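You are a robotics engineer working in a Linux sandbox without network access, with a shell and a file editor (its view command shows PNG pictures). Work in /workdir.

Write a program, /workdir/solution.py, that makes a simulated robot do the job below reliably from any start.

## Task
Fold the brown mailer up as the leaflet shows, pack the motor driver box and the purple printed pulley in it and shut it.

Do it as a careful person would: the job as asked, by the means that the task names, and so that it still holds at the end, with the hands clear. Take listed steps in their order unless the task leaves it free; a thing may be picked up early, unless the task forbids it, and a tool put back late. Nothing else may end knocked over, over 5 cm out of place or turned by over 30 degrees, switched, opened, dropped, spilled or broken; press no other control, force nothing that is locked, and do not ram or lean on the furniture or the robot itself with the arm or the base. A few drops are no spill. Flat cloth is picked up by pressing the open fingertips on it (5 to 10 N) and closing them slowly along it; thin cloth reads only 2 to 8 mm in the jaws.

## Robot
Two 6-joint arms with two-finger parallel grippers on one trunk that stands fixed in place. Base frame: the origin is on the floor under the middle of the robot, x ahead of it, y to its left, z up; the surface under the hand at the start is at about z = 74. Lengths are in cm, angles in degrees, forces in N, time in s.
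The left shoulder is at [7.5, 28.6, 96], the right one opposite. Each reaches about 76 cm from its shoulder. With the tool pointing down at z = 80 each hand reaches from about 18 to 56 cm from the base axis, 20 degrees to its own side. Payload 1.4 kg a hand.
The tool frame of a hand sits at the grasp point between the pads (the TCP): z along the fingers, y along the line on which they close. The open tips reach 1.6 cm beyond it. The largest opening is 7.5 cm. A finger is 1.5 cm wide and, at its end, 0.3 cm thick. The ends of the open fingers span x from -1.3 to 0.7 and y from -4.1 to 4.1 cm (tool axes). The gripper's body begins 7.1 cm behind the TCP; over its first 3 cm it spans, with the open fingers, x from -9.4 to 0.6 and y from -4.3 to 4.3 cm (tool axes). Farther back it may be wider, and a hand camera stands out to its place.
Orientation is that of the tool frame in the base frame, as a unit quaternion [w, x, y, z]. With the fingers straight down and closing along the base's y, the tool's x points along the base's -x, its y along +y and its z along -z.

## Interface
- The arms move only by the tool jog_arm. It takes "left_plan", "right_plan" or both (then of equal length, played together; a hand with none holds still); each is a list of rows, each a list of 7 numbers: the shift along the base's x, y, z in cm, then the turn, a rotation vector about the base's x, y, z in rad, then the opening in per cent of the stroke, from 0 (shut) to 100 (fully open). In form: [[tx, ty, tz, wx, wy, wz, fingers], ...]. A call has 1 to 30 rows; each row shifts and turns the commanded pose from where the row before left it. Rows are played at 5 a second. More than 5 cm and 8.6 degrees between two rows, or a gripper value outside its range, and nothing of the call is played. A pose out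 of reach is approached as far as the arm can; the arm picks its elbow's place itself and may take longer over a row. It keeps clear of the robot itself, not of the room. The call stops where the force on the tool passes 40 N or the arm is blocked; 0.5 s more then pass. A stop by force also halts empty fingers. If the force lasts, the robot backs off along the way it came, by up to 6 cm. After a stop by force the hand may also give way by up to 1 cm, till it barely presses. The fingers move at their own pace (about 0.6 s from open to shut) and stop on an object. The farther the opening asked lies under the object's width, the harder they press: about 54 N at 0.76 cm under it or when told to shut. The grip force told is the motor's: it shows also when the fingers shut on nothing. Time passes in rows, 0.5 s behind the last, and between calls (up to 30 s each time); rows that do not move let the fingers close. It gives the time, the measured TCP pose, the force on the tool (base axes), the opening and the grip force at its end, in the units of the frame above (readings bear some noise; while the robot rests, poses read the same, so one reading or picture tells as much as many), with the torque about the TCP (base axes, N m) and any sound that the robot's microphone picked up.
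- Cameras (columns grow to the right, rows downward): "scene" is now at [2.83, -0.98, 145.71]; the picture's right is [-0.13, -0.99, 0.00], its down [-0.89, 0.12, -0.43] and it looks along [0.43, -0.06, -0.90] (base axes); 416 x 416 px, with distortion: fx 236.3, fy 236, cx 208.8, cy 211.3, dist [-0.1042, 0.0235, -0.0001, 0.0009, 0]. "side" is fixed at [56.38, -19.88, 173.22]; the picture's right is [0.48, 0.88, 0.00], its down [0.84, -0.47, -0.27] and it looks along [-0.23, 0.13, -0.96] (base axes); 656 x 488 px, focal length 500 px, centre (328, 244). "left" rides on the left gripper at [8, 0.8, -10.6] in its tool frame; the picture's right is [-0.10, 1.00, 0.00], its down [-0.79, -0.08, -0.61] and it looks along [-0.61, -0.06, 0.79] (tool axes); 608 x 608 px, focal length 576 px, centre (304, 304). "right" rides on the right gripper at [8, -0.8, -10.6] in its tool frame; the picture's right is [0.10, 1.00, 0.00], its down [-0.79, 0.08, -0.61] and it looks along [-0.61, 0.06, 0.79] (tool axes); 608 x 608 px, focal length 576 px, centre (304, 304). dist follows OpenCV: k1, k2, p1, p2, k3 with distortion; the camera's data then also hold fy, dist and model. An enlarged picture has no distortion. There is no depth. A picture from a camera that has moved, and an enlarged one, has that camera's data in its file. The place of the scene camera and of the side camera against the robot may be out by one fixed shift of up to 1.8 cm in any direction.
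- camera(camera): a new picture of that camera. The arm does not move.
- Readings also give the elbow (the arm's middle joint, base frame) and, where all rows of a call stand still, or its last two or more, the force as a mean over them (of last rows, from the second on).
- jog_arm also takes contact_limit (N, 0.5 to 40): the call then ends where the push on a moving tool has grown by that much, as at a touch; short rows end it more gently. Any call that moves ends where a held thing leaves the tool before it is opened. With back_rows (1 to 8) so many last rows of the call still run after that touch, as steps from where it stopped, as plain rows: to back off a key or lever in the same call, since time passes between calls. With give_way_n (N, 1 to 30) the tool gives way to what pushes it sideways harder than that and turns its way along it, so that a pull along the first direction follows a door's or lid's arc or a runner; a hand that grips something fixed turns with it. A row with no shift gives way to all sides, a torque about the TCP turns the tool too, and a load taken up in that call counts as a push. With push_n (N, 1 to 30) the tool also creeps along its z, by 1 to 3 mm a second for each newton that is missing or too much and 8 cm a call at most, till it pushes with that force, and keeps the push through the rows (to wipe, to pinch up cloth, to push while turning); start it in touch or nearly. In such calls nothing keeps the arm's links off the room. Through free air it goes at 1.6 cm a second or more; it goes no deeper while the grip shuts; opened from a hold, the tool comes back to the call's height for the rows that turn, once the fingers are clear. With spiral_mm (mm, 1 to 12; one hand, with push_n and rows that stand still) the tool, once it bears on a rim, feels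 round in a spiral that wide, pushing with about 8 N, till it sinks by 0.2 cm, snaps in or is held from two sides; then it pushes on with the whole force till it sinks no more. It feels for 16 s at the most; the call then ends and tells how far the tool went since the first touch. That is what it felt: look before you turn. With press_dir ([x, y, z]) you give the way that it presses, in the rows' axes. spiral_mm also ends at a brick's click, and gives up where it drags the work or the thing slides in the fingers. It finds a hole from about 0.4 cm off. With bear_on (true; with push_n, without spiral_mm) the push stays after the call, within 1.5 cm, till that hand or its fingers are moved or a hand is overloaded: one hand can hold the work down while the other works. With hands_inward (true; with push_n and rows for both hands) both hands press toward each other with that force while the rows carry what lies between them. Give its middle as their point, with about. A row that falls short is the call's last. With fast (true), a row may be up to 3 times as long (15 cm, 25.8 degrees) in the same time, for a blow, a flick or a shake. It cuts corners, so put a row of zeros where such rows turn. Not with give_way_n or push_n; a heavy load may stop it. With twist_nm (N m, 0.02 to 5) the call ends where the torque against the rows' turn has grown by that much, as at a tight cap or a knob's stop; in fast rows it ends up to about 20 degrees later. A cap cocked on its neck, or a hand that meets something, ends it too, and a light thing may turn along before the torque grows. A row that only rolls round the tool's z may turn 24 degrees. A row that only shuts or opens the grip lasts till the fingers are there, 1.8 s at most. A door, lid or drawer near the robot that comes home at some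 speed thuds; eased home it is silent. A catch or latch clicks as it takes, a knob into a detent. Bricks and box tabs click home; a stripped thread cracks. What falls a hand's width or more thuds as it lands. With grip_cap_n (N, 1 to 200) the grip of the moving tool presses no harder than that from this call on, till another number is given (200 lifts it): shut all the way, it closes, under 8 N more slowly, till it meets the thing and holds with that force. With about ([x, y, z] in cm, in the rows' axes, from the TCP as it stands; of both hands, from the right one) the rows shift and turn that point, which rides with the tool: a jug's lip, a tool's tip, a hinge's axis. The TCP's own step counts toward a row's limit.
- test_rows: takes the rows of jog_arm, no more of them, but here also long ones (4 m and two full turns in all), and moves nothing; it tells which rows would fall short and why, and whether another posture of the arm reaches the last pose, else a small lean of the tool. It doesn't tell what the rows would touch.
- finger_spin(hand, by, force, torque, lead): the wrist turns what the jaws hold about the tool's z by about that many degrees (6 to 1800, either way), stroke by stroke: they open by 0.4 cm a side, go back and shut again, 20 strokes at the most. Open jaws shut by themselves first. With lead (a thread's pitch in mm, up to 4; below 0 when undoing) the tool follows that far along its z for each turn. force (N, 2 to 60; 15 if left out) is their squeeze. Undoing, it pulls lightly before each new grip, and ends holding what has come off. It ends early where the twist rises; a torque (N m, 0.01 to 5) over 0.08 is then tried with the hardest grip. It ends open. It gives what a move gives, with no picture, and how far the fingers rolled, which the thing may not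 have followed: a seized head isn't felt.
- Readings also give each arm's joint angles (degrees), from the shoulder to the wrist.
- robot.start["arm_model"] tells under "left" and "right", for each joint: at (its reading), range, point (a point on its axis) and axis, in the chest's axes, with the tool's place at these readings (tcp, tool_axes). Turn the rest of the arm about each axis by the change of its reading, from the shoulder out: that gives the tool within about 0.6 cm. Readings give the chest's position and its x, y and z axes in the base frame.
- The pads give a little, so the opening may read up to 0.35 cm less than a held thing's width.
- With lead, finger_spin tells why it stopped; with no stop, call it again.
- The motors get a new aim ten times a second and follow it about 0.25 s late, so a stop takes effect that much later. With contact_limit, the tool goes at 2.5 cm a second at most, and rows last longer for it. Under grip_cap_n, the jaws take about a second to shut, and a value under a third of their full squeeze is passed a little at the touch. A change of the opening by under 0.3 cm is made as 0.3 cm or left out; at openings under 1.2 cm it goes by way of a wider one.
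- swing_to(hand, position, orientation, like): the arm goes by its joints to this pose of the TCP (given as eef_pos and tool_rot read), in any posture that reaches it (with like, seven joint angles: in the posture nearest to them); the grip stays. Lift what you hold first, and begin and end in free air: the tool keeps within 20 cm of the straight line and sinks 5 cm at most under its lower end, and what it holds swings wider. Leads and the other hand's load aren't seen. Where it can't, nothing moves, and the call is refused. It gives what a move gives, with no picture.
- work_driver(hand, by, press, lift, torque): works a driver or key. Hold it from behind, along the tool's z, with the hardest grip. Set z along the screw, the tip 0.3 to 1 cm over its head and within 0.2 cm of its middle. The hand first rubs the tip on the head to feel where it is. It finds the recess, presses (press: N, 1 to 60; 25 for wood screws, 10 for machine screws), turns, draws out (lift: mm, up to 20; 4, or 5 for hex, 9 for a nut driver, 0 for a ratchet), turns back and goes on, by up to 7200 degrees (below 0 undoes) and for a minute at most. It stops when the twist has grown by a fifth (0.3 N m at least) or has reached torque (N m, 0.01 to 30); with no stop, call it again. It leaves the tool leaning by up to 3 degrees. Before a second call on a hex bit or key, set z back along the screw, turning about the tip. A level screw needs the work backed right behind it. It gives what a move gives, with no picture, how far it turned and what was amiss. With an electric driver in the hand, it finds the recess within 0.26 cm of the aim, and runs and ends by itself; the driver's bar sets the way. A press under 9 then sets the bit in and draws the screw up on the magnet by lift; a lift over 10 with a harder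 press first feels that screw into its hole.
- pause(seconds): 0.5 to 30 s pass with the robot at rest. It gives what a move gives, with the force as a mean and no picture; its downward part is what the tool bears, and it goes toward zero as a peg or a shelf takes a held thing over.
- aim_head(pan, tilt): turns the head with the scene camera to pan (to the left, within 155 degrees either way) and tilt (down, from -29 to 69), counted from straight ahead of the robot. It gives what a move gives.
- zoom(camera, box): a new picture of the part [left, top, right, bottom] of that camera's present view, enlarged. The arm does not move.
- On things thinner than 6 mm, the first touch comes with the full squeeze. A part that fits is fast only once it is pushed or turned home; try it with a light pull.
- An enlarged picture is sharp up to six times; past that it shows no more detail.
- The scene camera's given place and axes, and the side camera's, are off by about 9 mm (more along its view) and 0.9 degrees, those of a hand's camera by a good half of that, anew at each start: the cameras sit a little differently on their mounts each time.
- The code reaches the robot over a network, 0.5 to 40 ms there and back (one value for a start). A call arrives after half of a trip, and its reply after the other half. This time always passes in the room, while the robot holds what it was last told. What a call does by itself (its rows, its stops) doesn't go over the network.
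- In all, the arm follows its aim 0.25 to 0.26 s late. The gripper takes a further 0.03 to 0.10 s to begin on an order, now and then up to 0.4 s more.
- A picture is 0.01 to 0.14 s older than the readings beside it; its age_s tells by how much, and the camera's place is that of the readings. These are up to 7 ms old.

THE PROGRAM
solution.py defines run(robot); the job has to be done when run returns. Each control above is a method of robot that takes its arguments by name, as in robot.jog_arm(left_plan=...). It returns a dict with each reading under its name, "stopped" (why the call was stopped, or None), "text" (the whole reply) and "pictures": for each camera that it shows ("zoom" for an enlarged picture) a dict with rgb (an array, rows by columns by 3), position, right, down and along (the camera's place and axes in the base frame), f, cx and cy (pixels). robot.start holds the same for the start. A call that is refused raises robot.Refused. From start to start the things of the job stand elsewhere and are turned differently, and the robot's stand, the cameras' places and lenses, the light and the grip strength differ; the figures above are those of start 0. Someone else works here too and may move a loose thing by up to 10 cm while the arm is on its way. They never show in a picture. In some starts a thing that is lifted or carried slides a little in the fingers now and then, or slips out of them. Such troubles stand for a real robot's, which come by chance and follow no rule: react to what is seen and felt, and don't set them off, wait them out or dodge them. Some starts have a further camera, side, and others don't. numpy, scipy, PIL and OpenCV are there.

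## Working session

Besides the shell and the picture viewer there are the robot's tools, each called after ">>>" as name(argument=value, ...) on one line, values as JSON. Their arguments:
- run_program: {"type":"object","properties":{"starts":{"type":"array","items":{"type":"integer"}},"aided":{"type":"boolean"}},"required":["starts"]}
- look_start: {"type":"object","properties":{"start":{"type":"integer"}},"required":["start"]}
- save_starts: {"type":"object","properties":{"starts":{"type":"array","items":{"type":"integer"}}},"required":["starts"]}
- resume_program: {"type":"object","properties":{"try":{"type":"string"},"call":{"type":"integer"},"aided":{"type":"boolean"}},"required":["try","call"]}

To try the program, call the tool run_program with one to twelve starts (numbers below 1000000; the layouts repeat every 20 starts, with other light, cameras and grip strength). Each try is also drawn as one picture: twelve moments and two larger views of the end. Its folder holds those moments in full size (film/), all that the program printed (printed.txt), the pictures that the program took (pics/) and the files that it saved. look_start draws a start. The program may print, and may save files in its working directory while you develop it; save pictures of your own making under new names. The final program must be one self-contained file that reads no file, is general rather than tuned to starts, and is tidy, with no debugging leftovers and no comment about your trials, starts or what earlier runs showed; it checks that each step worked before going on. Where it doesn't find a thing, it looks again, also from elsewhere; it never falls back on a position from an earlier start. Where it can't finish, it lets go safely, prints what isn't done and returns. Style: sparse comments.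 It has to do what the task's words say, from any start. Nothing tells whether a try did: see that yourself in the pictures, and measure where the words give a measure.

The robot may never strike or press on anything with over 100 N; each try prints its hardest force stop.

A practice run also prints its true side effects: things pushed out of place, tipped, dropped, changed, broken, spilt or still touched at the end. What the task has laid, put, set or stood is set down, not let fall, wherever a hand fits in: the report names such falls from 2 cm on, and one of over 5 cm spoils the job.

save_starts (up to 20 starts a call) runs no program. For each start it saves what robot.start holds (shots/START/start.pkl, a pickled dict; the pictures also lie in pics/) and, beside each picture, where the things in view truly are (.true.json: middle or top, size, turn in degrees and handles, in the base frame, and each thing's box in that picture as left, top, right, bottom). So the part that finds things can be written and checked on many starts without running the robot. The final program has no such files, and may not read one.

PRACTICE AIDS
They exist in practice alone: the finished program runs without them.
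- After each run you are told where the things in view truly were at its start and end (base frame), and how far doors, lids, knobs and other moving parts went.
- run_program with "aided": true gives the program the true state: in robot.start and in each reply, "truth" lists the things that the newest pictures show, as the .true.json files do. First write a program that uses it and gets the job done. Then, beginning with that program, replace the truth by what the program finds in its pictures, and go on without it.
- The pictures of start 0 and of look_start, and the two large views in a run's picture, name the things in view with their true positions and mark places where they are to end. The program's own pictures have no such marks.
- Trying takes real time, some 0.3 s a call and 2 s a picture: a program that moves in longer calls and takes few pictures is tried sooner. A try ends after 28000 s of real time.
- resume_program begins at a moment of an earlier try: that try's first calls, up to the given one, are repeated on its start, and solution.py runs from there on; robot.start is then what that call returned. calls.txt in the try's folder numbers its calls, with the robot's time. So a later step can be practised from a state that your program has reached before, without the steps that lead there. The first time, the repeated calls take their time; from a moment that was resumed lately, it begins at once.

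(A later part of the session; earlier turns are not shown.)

View /workdir/v/a.png

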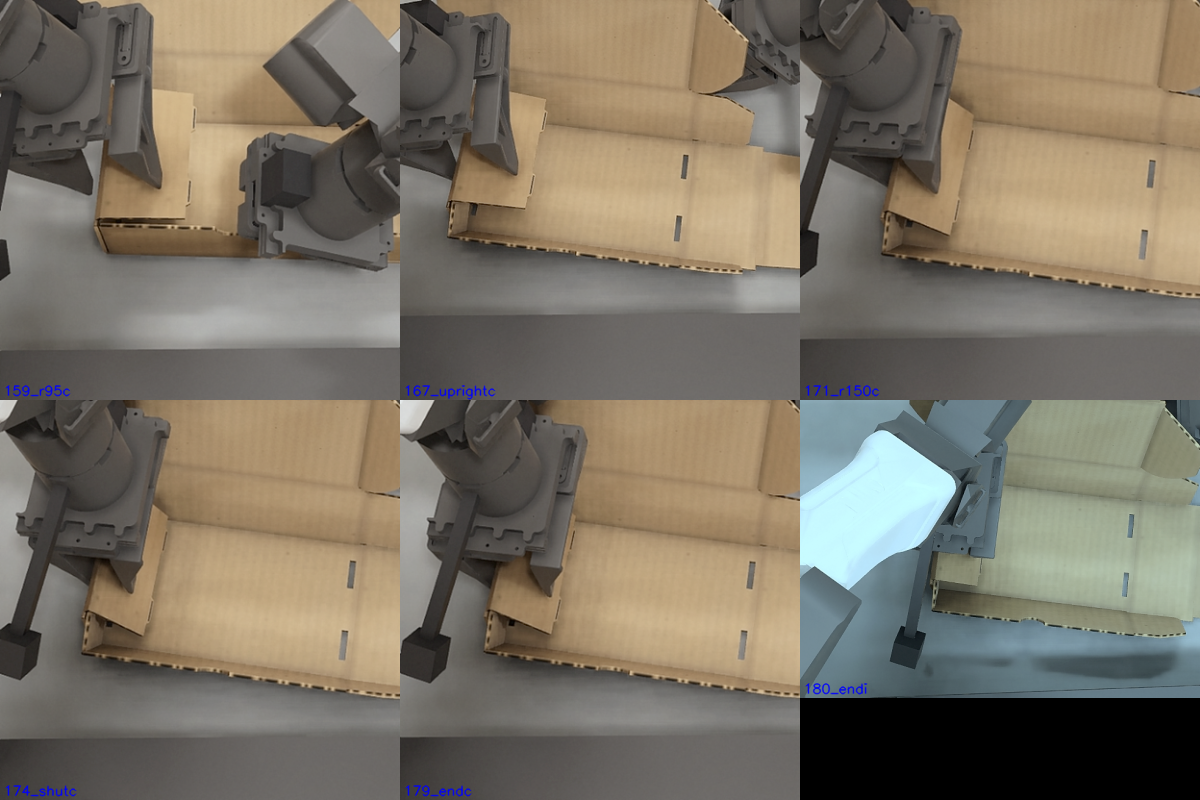

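```bash
cd /workdir; ls -la . src dev; wc -l src/*.py dev/*.py
```

```text
.:
total 48
drwxr-xr-x  9 agent agent 4096 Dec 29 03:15 .
drwxr-xr-x 22 root  root  4096 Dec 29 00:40 ..
drwxr-xr-x  4 agent agent 4096 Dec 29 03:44 dev
drwxr-xr-x  2 agent agent 4096 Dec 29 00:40 pics
drwxr-xr-x 47 agent agent 4096 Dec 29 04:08 runs
drwxr-xr-x 22 agent agent 4096 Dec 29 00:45 shots
-rw-r--r--  1 agent agent  122 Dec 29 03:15 solution.py
drwxr-xr-x  3 agent agent 4096 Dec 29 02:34 src
drwxr-xr-x  3 agent agent 4096 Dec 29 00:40 start0
drwxr-xr-x  3 agent agent 4096 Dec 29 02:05 v

dev:
total 336
drwxr-xr-x 4 agent agent   4096 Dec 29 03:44 .
drwxr-xr-x 9 agent agent   4096 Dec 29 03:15 ..
drwxr-xr-x 2 agent agent   4096 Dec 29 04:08 __pycache__
-rw-r--r-- 1 agent agent   7194 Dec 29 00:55 base.py
-rw-r--r-- 1 agent agent   1317 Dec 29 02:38 bench.py
-rw-r--r-- 1 agent agent   1669 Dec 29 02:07 cal1.py
-rw-r--r-- 1 agent agent   2397 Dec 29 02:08 cal2.py
-rw-r--r-- 1 agent agent   2909 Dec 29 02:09 cal3.py
drwxr-xr-x 2 agent agent   4096 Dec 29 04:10 ck
-rw-r--r-- 1 agent agent    759 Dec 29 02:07 draw.py
-rw-r--r-- 1 agent agent   7289 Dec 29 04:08 exp.py
-rw-r--r-- 1 agent agent   3811 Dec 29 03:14 exp_a.py
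-rw-r--r-- 1 agent agent   3103 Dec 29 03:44 exp_b.py
-rw-r--r-- 1 agent agent   1697 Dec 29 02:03 exp_cal.py
-rw-r--r-- 1 agent agent   6283 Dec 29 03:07 exp_old.py
-rw-r--r-- 1 agent agent   4671 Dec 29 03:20 geo.py
-rw-r--r-- 1 agent agent 205160 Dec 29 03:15 guard.pkl
-rw-r--r-- 1 agent agent    947 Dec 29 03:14 guard_exp.py
-rw-r--r-- 1 agent agent   1212 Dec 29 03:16 guardfit.py
-rw-r--r-- 1 agent agent   1616 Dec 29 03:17 guardfit2.py
-rw-r--r-- 1 agent agent   5803 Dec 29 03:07 harness.py
-rwxr-xr-x 1 agent agent    202 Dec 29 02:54 l.sh
-rwxr-xr-x 1 agent agent    214 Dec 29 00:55 last.sh
-rw-r--r-- 1 agent agent   3588 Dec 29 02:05 ortho.py
-rwxr-xr-x 1 agent agent    117 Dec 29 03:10 p.sh
-rw-r--r-- 1 agent agent    757 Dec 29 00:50 sheet.py
-rw-r--r-- 1 agent agent    740 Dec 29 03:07 show.py
-rw-r--r-- 1 agent agent   1807 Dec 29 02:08 tips.py
-rw-r--r-- 1 agent agent   3367 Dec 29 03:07 tools.py

src:
total 52
drwxr-xr-x 3 agent agent 4096 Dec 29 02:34 .
drwxr-xr-x 9 agent agent 4096 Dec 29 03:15 ..
drwxr-xr-x 2 agent agent 4096 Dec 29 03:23 __pycache__
-rw-r--r-- 1 agent agent 5712 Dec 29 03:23 card.py
-rw-r--r-- 1 agent agent 9786 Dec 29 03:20 core.py
-rw-r--r-- 1 agent agent 6985 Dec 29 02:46 eyes.py
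-rw-r--r-- 1 agent agent 3471 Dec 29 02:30 job.py
-rw-r--r-- 1 agent agent 5655 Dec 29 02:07 view.py
  115 src/card.py
  235 src/core.py
  131 src/eyes.py
   63 src/job.py
  112 src/view.py
  141 dev/base.py
   22 dev/bench.py
   25 dev/cal1.py
   32 dev/cal2.py
   41 dev/cal3.py
   13 dev/draw.py
  108 dev/exp.py
   56 dev/exp_a.py
   46 dev/exp_b.py
   23 dev/exp_cal.py
   98 dev/exp_old.py
   79 dev/geo.py
   18 dev/guard_exp.py
   21 dev/guardfit.py
   29 dev/guardfit2.py
   93 dev/harness.py
   42 dev/ortho.py
   13 dev/sheet.py
   12 dev/show.py
   27 dev/tips.py
   54 dev/tools.py
 1649 total
```

```bash
cd /workdir; cat src/core.py src/card.py
```

```text
import copy
from collections import namedtuple

import cv2
import numpy as np
from scipy.optimize import least_squares
from scipy.spatial.transform import Rotation

LEFT, RIGHT = 1, -1
NAME = {LEFT: "left", RIGHT: "right"}
X, Y, Z = np.eye(3)
MIRROR = np.diag([1.0, -1.0, 1.0])
OPEN = 7.5
TABLE = 74.0
STIFFNESS = np.array([80.0, 75, 80, 15, 11, 11])

Pose = namedtuple("Pose", "p R gap")


class Failed(Exception):
    pass


def vec(*a):
    return np.array(a, float)


def rot(axis, degrees):
    return cv2.Rodrigues(axis * np.radians(degrees))[0]


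def turn_between(a, b):
    return Rotation.from_matrix(b @ a.T).as_rotvec()


def cos(degrees):
    return np.cos(np.radians(degrees))


def sin(degrees):
    return np.sin(np.radians(degrees))


def tool(heading=0, tilt=0, pitch=0):
    """Fingers down, their slanted side toward `heading`; the wrist leans to the +y finger (tilt) and to the camera (pitch)."""
    return rot(Z, heading) @ rot(X, -tilt) @ rot(Y, -pitch) @ np.diag([-1.0, 1.0, -1.0])


def blend(a, b, t):
    R = Rotation.from_rotvec(turn_between(a.R, b.R) * t).as_matrix() @ a.R
    return Pose(a.p + (b.p - a.p) * t, R, a.gap + (b.gap - a.gap) * t)


def shifted(pose, by):
    return pose._replace(p=pose.p + by)


def carried(pose, frame):
    return Pose(frame.p + frame.R @ pose.p, frame.R @ pose.R, pose.gap)


def relative(pose, frame):
    return Pose(frame.R.T @ (pose.p - frame.p), frame.R.T @ pose.R, pose.gap)


def mirrored(pose):
    return Pose(MIRROR @ pose.p, MIRROR @ pose.R @ MIRROR, pose.gap)


def joints(side, pose):
    """The joint angles that reach a pose (as the right arm's), and how far it lies beyond the arm's length."""
    p, R, _ = mirrored(pose) if side == LEFT else pose
    w = p - R @ vec(4.42, 0, 16.63) - vec(6, -30, 96)
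    q1 = np.degrees(np.arctan2(w[1], w[0]))
    R1 = rot(Z, q1)
    z = R1.T @ R[:, 2]
    b = np.degrees(np.arctan2(z[0], z[2])) % 360
    q5 = 90 - np.degrees(np.arcsin(z[1]))
    w = R1.T @ w - vec(2 + 7.4 * sin(b), 0, 7.4 * cos(b))
    upper, fore = 26.4, np.hypot(24.5, 6)
    c = (w @ w - upper ** 2 - fore ** 2) / (2 * upper * fore)
    e = np.arccos(np.clip(c, -1, 1))
    q2 = np.degrees(np.arctan2(w[0], w[2]) - np.arctan2(fore * np.sin(e), upper + fore * np.cos(e)))
    q3 = np.degrees(e + np.arctan2(6, 24.5))
    M = (R1 @ rot(Y, b) @ rot(X, q5 - 90)).T @ R
    return vec(q1, q2, q3, b - q2 - q3, q5, np.degrees(np.arctan2(M[1, 0], M[0, 0]))), max(abs(c) - 1, 0)


def joint_room(side, pose):
    """Degrees left to the nearest joint limit at this pose; negative where it is out of reach."""
    q, beyond = joints(side, pose)
    return min((q - vec(-148, -88, 14, -88, 2, -118)).min(), (vec(173, 118, 175, 88, 178, 118) - q).min()) - 100 * beyond


def stand_room(side, pose):
    """Centimetres left between the hand and the robot's stand."""
    balls = np.array([(9, 0.8 * side, -11.4, 3.2), (0, pose.gap / 2, 1.6, 2.5), (0, -pose.gap / 2, 1.6, 2.5), (-4.4, 0, -16.6, 4)]
                     + [(x, y, z, 5.7) for x in (-6.5, -2.1) for y in (-2.8, 2.8) for z in (-7.1, -10)])
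    off = (balls[:, :3] @ pose.R.T + pose.p)[:, ::2] - (14.9, 84.8)
    return (np.linalg.norm(np.maximum(off, 0), axis=1) + np.minimum(off.max(1), 0) - balls[:, 3]).min()


def chain(q):
    """The right arm at these angles: the tool's pose, and each joint's place and axis."""
    R, p, places, axes = np.eye(3), vec(6, -30, 96), [], []
    for angle, axis, link in zip(q - vec(0, 0, 0, 0, 90, 0), (Z, Y, Y, Y, X, Z),
                                 ((2, 0, 0), (0, 0, 26.4), (-6, 0, 24.5), (0, 0, 7.4), (0, 0, 0), (4.42, 0, 16.63))):
        places.append(p)
        axes.append(R @ axis)
        R = R @ rot(axis, angle)
        p = p + R @ vec(*link)
    return Pose(p, R, 0.0), np.array(places), np.array(axes)


def weight_torques(q):
    hand, at, axes = chain(q)
    masses = vec(0, 1.3, 1.0, 0.45, 0.4, 0.7)
    centres = np.array([at[0], *(at[1:4] + at[2:5]) / 2, at[4] + hand.R @ vec(0, 0, 4), at[4] + hand.R @ vec(3, 0, 9)])
    return vec(*(np.cross(centres[j:] - at[j], -0.0981 * masses[j:, None] * Z).sum(0) @ axes[j] for j in range(6)))


def pushing(side, pose, force):
    """The aim at which the soft joints make the fingertips, standing at `pose`, push with this force."""
    hand, at, axes = chain(q := joints(side, pose)[0])
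    force = MIRROR @ force if side == LEFT else force
    torques = np.einsum("ij,ij->i", np.cross(hand.p + 1.6 * hand.R[:, 2] - at, force), axes) / 100
    bent = chain(q + np.degrees(torques / STIFFNESS))[0]
    if side == LEFT:
        hand, bent = mirrored(hand), mirrored(bent)
    return Pose(pose.p + bent.p - hand.p, bent.R @ hand.R.T @ pose.R, pose.gap)


class ArmError:
    """How a hand's true pose differs from its reading: the joints' offsets, their sag, and the world frame's own error."""

    def __init__(self, side, offsets=np.zeros(6), sag=np.zeros(6), frame=np.zeros(4)):
        self.side, self.offsets, self.sag, self.frame = side, offsets, sag, frame

    def true(self, reading, q=None, torques=None):
        q = joints(self.side, reading)[0] if q is None else q
        torques = weight_torques(q) if torques is None else torques
        plain, bent = chain(q)[0], chain(q + self.offsets + self.sag * torques)[0]
        if self.side == LEFT:
            plain, bent = mirrored(plain), mirrored(bent)
        G = rot(Z, self.frame[3])
        p = G @ (reading.p + bent.p - plain.p - 35 * X) + 35 * X + self.frame[:3]
        return Pose(p, G @ bent.R @ plain.R.T @ reading.R, reading.gap)

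    def reading(self, pose):
        guess = pose
        for _ in range(3):
            got = self.true(guess)
            guess = Pose(guess.p + pose.p - got.p, pose.R @ got.R.T @ guess.R, pose.gap)
        return guess


class Place:
    """A frame on the table: u ahead, v to the left. Poses are written for the left hand and mirrored for the right."""

    def __init__(self, x, y, yaw):
        self.origin, self.yaw, self.R = vec(x, y, TABLE), yaw, rot(Z, yaw)

    def point(self, u, v, z=0.0):
        return self.origin + self.R @ vec(u, v, z)

    def local(self, p):
        return self.R.T @ (p - self.origin)

    def pose(self, side, at, R, gap=0.0, ref=(0, 0, 1.6), force=None):
        """The pose that puts the tool's point `ref` at `at`, pushing with `force`."""
        pose = Pose(vec(*at) - R @ vec(*ref), R, gap)
        p, R, _ = mirrored(pose) if side == RIGHT else pose
        pose = Pose(self.origin + self.R @ p, self.R @ R, gap)
        return pose if force is None else pushing(side, pose, self.R @ (vec(*force) * vec(1, side, 1)))


class Arms:
    """Moves the hands in true poses; `sent` is the same aim as the motors count it."""

    def __init__(self, robot):
        self.robot, self.now = robot, robot.start
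        self.sent = {side: self.reading(side) for side in NAME}
        self.set_errors({side: ArmError(side) for side in NAME})

    def set_errors(self, errors):
        self.error = errors
        self.aim = {side: errors[side].true(self.sent[side]) for side in NAME}

    def reading(self, side):
        w, x, y, z = self.now[NAME[side] + "_tool_rot"]
        R = Rotation.from_quat([x, y, z, w]).as_matrix()
        return Pose(vec(*self.now[NAME[side] + "_eef_pos"]), R, self.now[NAME[side] + "_width"])

    def read(self, side):
        return self.error[side].true(self.reading(side))

    def lag(self, side):
        return self.read(side).p - self.aim[side].p

    def move(self, goals, step=4.0, turn=7.5, rest=0, **options):
        """Takes each hand through its poses; False if the arm stopped or fell short."""
        goals = {side: [g] if isinstance(g, Pose) else list(g) for side, g in goals.items()}
        paths = {side: [self.aim[side]] for side in goals}
        for k in range(max(map(len, goals.values()))):
            legs = {side: (paths[side][-1], g[min(k, len(g) - 1)]) for side, g in goals.items()}
            need = max(max(np.linalg.norm(b.p - a.p) / step, np.degrees(np.linalg.norm(turn_between(a.R, b.R))) / turn)
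                       for a, b in legs.values())
            n = max(1, int(np.ceil(need - 1e-6)))
            for side, (a, b) in legs.items():
                paths[side] += [blend(a, b, i / n) for i in range(1, n + 1)]
        paths = {side: path[1:] + [path[-1]] * rest for side, path in paths.items()}
        return all(self.play({side: path[i:i + 30] for side, path in paths.items()}, options)
                   for i in range(0, len(next(iter(paths.values()))), 30))

    def play(self, paths, options):
        sent = {side: [self.sent[side]] + [self.error[side].reading(p) for p in path] for side, path in paths.items()}
        plans = {NAME[side] + "_plan": [[*map(float, b.p - a.p), *map(float, turn_between(a.R, b.R)),
                                         float(np.clip(100 * b.gap / OPEN, 0, 100))] for a, b in zip(path, path[1:])]
                 for side, path in sent.items()}
        self.now = self.robot.jog_arm(**plans, **options)
        done = not self.now["stopped"] and "out of reach" not in self.now["text"]
        for side, path in paths.items():
            self.aim[side], self.sent[side] = path[-1], sent[side][-1]
            if not done:
                self.sent[side] = self.reading(side)._replace(gap=path[-1].gap)
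                self.aim[side] = self.error[side].true(self.sent[side])
        return done

    def travel(self, goals, height=12.0):
        """Up, across and down to each pose."""
        paths = {}
        for side, goal in goals.items():
            z, here = max(TABLE + height, goal.p[2]), self.aim[side]
            paths[side] = [here._replace(p=vec(*here.p[:2], max(here.p[2], z))), goal._replace(p=vec(*goal.p[:2], z)), goal]
        return self.move(paths, step=4.4)
from core import *

THICK = 0.28
WALL_U, SIDE_V, EAR_V, WING_V = 5.39, 9.33, 9.0, 8.2
HEIGHT, LID_U, TUCK_U, TOP_V, INNER_V, EDGE_V = 5.88, 11.28, 21.73, 15.21, 15.87, 21.38


def blank_panels():
    """name: (parent, a point of its crease, the way it extends from there, outline), all in the flat blank."""
    def both(half):
        return half + [(u, -v) for u, v in half[::-1]]

    def across(half):
        return half + [(-u, v) for u, v in half[::-1]]

    notch = [(-11.23 + 1.12 * cos(a), 1.12 * sin(a)) for a in (15, 45, 70, 90)]
    corner = [(24.9 + 2.2 * sin(a), 5.5 + 2.2 * cos(a)) for a in (0, 30, 60, 90)]
    ear = [(5.71, 9.0), (5.71, 13.4), (6.1, 13.82), (9.47, 13.82), (10.87, 11.38), (11.05, 9.0)]
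    wing = [(11.58, 8.2), (11.72, 8.97), (12.05, 9.7), (12.68, 10.62), (13.6, 11.5), (16.0, 13.1), (19.35, 13.1), (21.1, 8.2)]
    panels = {"base": (None, (WALL_U, 0), (-1, 0), both([(-WALL_U, SIDE_V), (WALL_U, SIDE_V)])),
              "front": ("base", (-WALL_U, 0), (-1, 0), both(notch + [(-11.23, EAR_V), (-WALL_U, EAR_V)])),
              "back": ("base", (WALL_U, 0), (1, 0), both([(WALL_U, EAR_V), (LID_U, EAR_V)])),
              "lid": ("back", (LID_U, 0), (1, 0), both([(LID_U, WING_V), (TUCK_U, WING_V)])),
              "tuck": ("lid", (TUCK_U, 0), (1, 0), both([(TUCK_U, 7.7)] + corner))}
    for s in NAME:
        for name, parent, v, outline in (
                ("front ear", "front", EAR_V, [(-u, v) for u, v in ear]), ("back ear", "back", EAR_V, ear),
                ("wing", "lid", WING_V, wing),
                ("outer", "base", SIDE_V, across([(WALL_U, SIDE_V), (5.53, 9.83), (5.53, TOP_V)])),
                ("top", ("outer", s), TOP_V, across([(5.09, TOP_V), (5.07, INNER_V)])),
                ("inner", ("top", s), INNER_V, across([(5.07, INNER_V), (4.76, EDGE_V), (3.95, EDGE_V), (3.7, 21.62),
                                                       (1.95, 21.62), (1.7, EDGE_V)]))):
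            panels[name, s] = (parent, (0, s * v), (0, s), [(u, s * v) for u, v in outline])
    return panels


PANELS = blank_panels()
SLOTS = [[(a * u, s * v) for u, v in ((1.67, 8.34), (3.97, 8.34), (3.97, 8.85), (1.67, 8.85))] for a in (1, -1) for s in NAME]


def inside(outline, uv):
    a = np.array(outline)
    b = np.roll(a, -1, 0)
    u, v = uv[:, :1], uv[:, 1:2]
    crossing = a[:, 0] + (v - a[:, 1]) * (b[:, 0] - a[:, 0]) / (b[:, 1] - a[:, 1] + 1e-12)
    return (((a[:, 1] > v) != (b[:, 1] > v)) & (u < crossing)).sum(1) % 2 == 1


def rim_points():
    """Points along the panels' rims: panel, place, outward normal, and the panel beyond (-1 at a cut edge)."""
    rows = []
    loops = [(i, p[3]) for i, p in enumerate(PANELS.values())] + [(0, slot) for slot in SLOTS]
    for k, (i, loop) in enumerate(loops):
        for a, b in zip(np.array(loop), np.roll(loop, -1, 0)):
            length = np.linalg.norm(b - a)
            normal = vec(b[1] - a[1], a[0] - b[0]) / length
            if inside(loop, ((a + b) / 2 + 0.02 * normal)[None])[0] != (k >= len(PANELS)):
                normal = -normal
            n = int(np.ceil(length / 0.6))
            rows += [[i, *(a + (b - a) * (j + 0.5) / n), *normal] for j in range(n)]
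    rows = np.array(rows)
    beyond = np.full(len(rows), -1)
    probe = rows[:, 1:3] + 0.03 * rows[:, 3:5]
    for i, panel in enumerate(PANELS.values()):
        beyond[inside(panel[3], probe) & (rows[:, 0] != i)] = i
    return rows[:, 0].astype(int), rows[:, 1:3], rows[:, 3:5], beyond


RIM_PANEL, RIM_AT, RIM_OUT, RIM_BEYOND = rim_points()


class Card:
    """The mailer as it stands: its place on the table and the angle of each crease."""

    def __init__(self, x, y, yaw, angles=None):
        self.place, self.angles = Place(x, y, yaw), {name: (angles or {}).get(name, 0.0) for name in PANELS}
        raised = THICK / 2 + 2 * WALL_U * max(0, -sin(self.angles["base"]))
        frames = {None: (self.place.R, self.place.origin + raised * Z)}
        for name, (parent, at, out, _) in PANELS.items():
            R, t = frames[parent]
            turn = rot(vec(out[1], -out[0], 0), self.angles[name])
            frames[name] = (R @ turn, t + R @ (vec(*at, 0) - turn @ vec(*at, 0)))
        self.R, self.t = (np.array([frames[name][k] for name in PANELS]) for k in (0, 1))

    def changed(self, by=(0, 0, 0), angles=None):
        x, y = self.place.origin[:2]
        return Card(x + by[0], y + by[1], self.place.yaw + by[2], {**self.angles, **(angles or {})})

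    def bent(self, *pairs):
        return self.changed(angles=dict(pairs))

    def frame(self, panel):
        i = list(PANELS).index(panel)
        return Pose(self.t[i], self.R[i], 0.0)

    def pose(self, panel, side, at, R, gap=0.0, ref=(0, 0, 1.6)):
        """A hand's pose on a panel, written as for the left hand on the flat blank."""
        pose = Pose(vec(*at) - R @ vec(*ref), R, gap)
        return carried(mirrored(pose) if side == RIGHT else pose, self.frame(panel))

    def points(self, panel, uvz):
        return np.einsum("nij,nj->ni", self.R[panel], uvz) + self.t[panel]

    def outlines(self):
        return [np.array(panel[3]) @ R[:, :2].T + t for panel, R, t in zip(PANELS.values(), self.R, self.t)]

    def hits(self, eye, points):
        """For each ray from the eye through a point, and each panel: how far along the ray it is met (inf if not)."""
        out = np.full((len(points), len(PANELS)), np.inf)
        for i, panel in enumerate(PANELS.values()):
            o, d = (eye - self.t[i]) @ self.R[i], (points - eye) @ self.R[i]
            along = -o[2] / (d[:, 2] + 1e-12)
            met = inside(panel[3], o[:2] + d[:, :2] * along[:, None]) & (along > 0)
            out[met, i] = along[met]
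        return out
```

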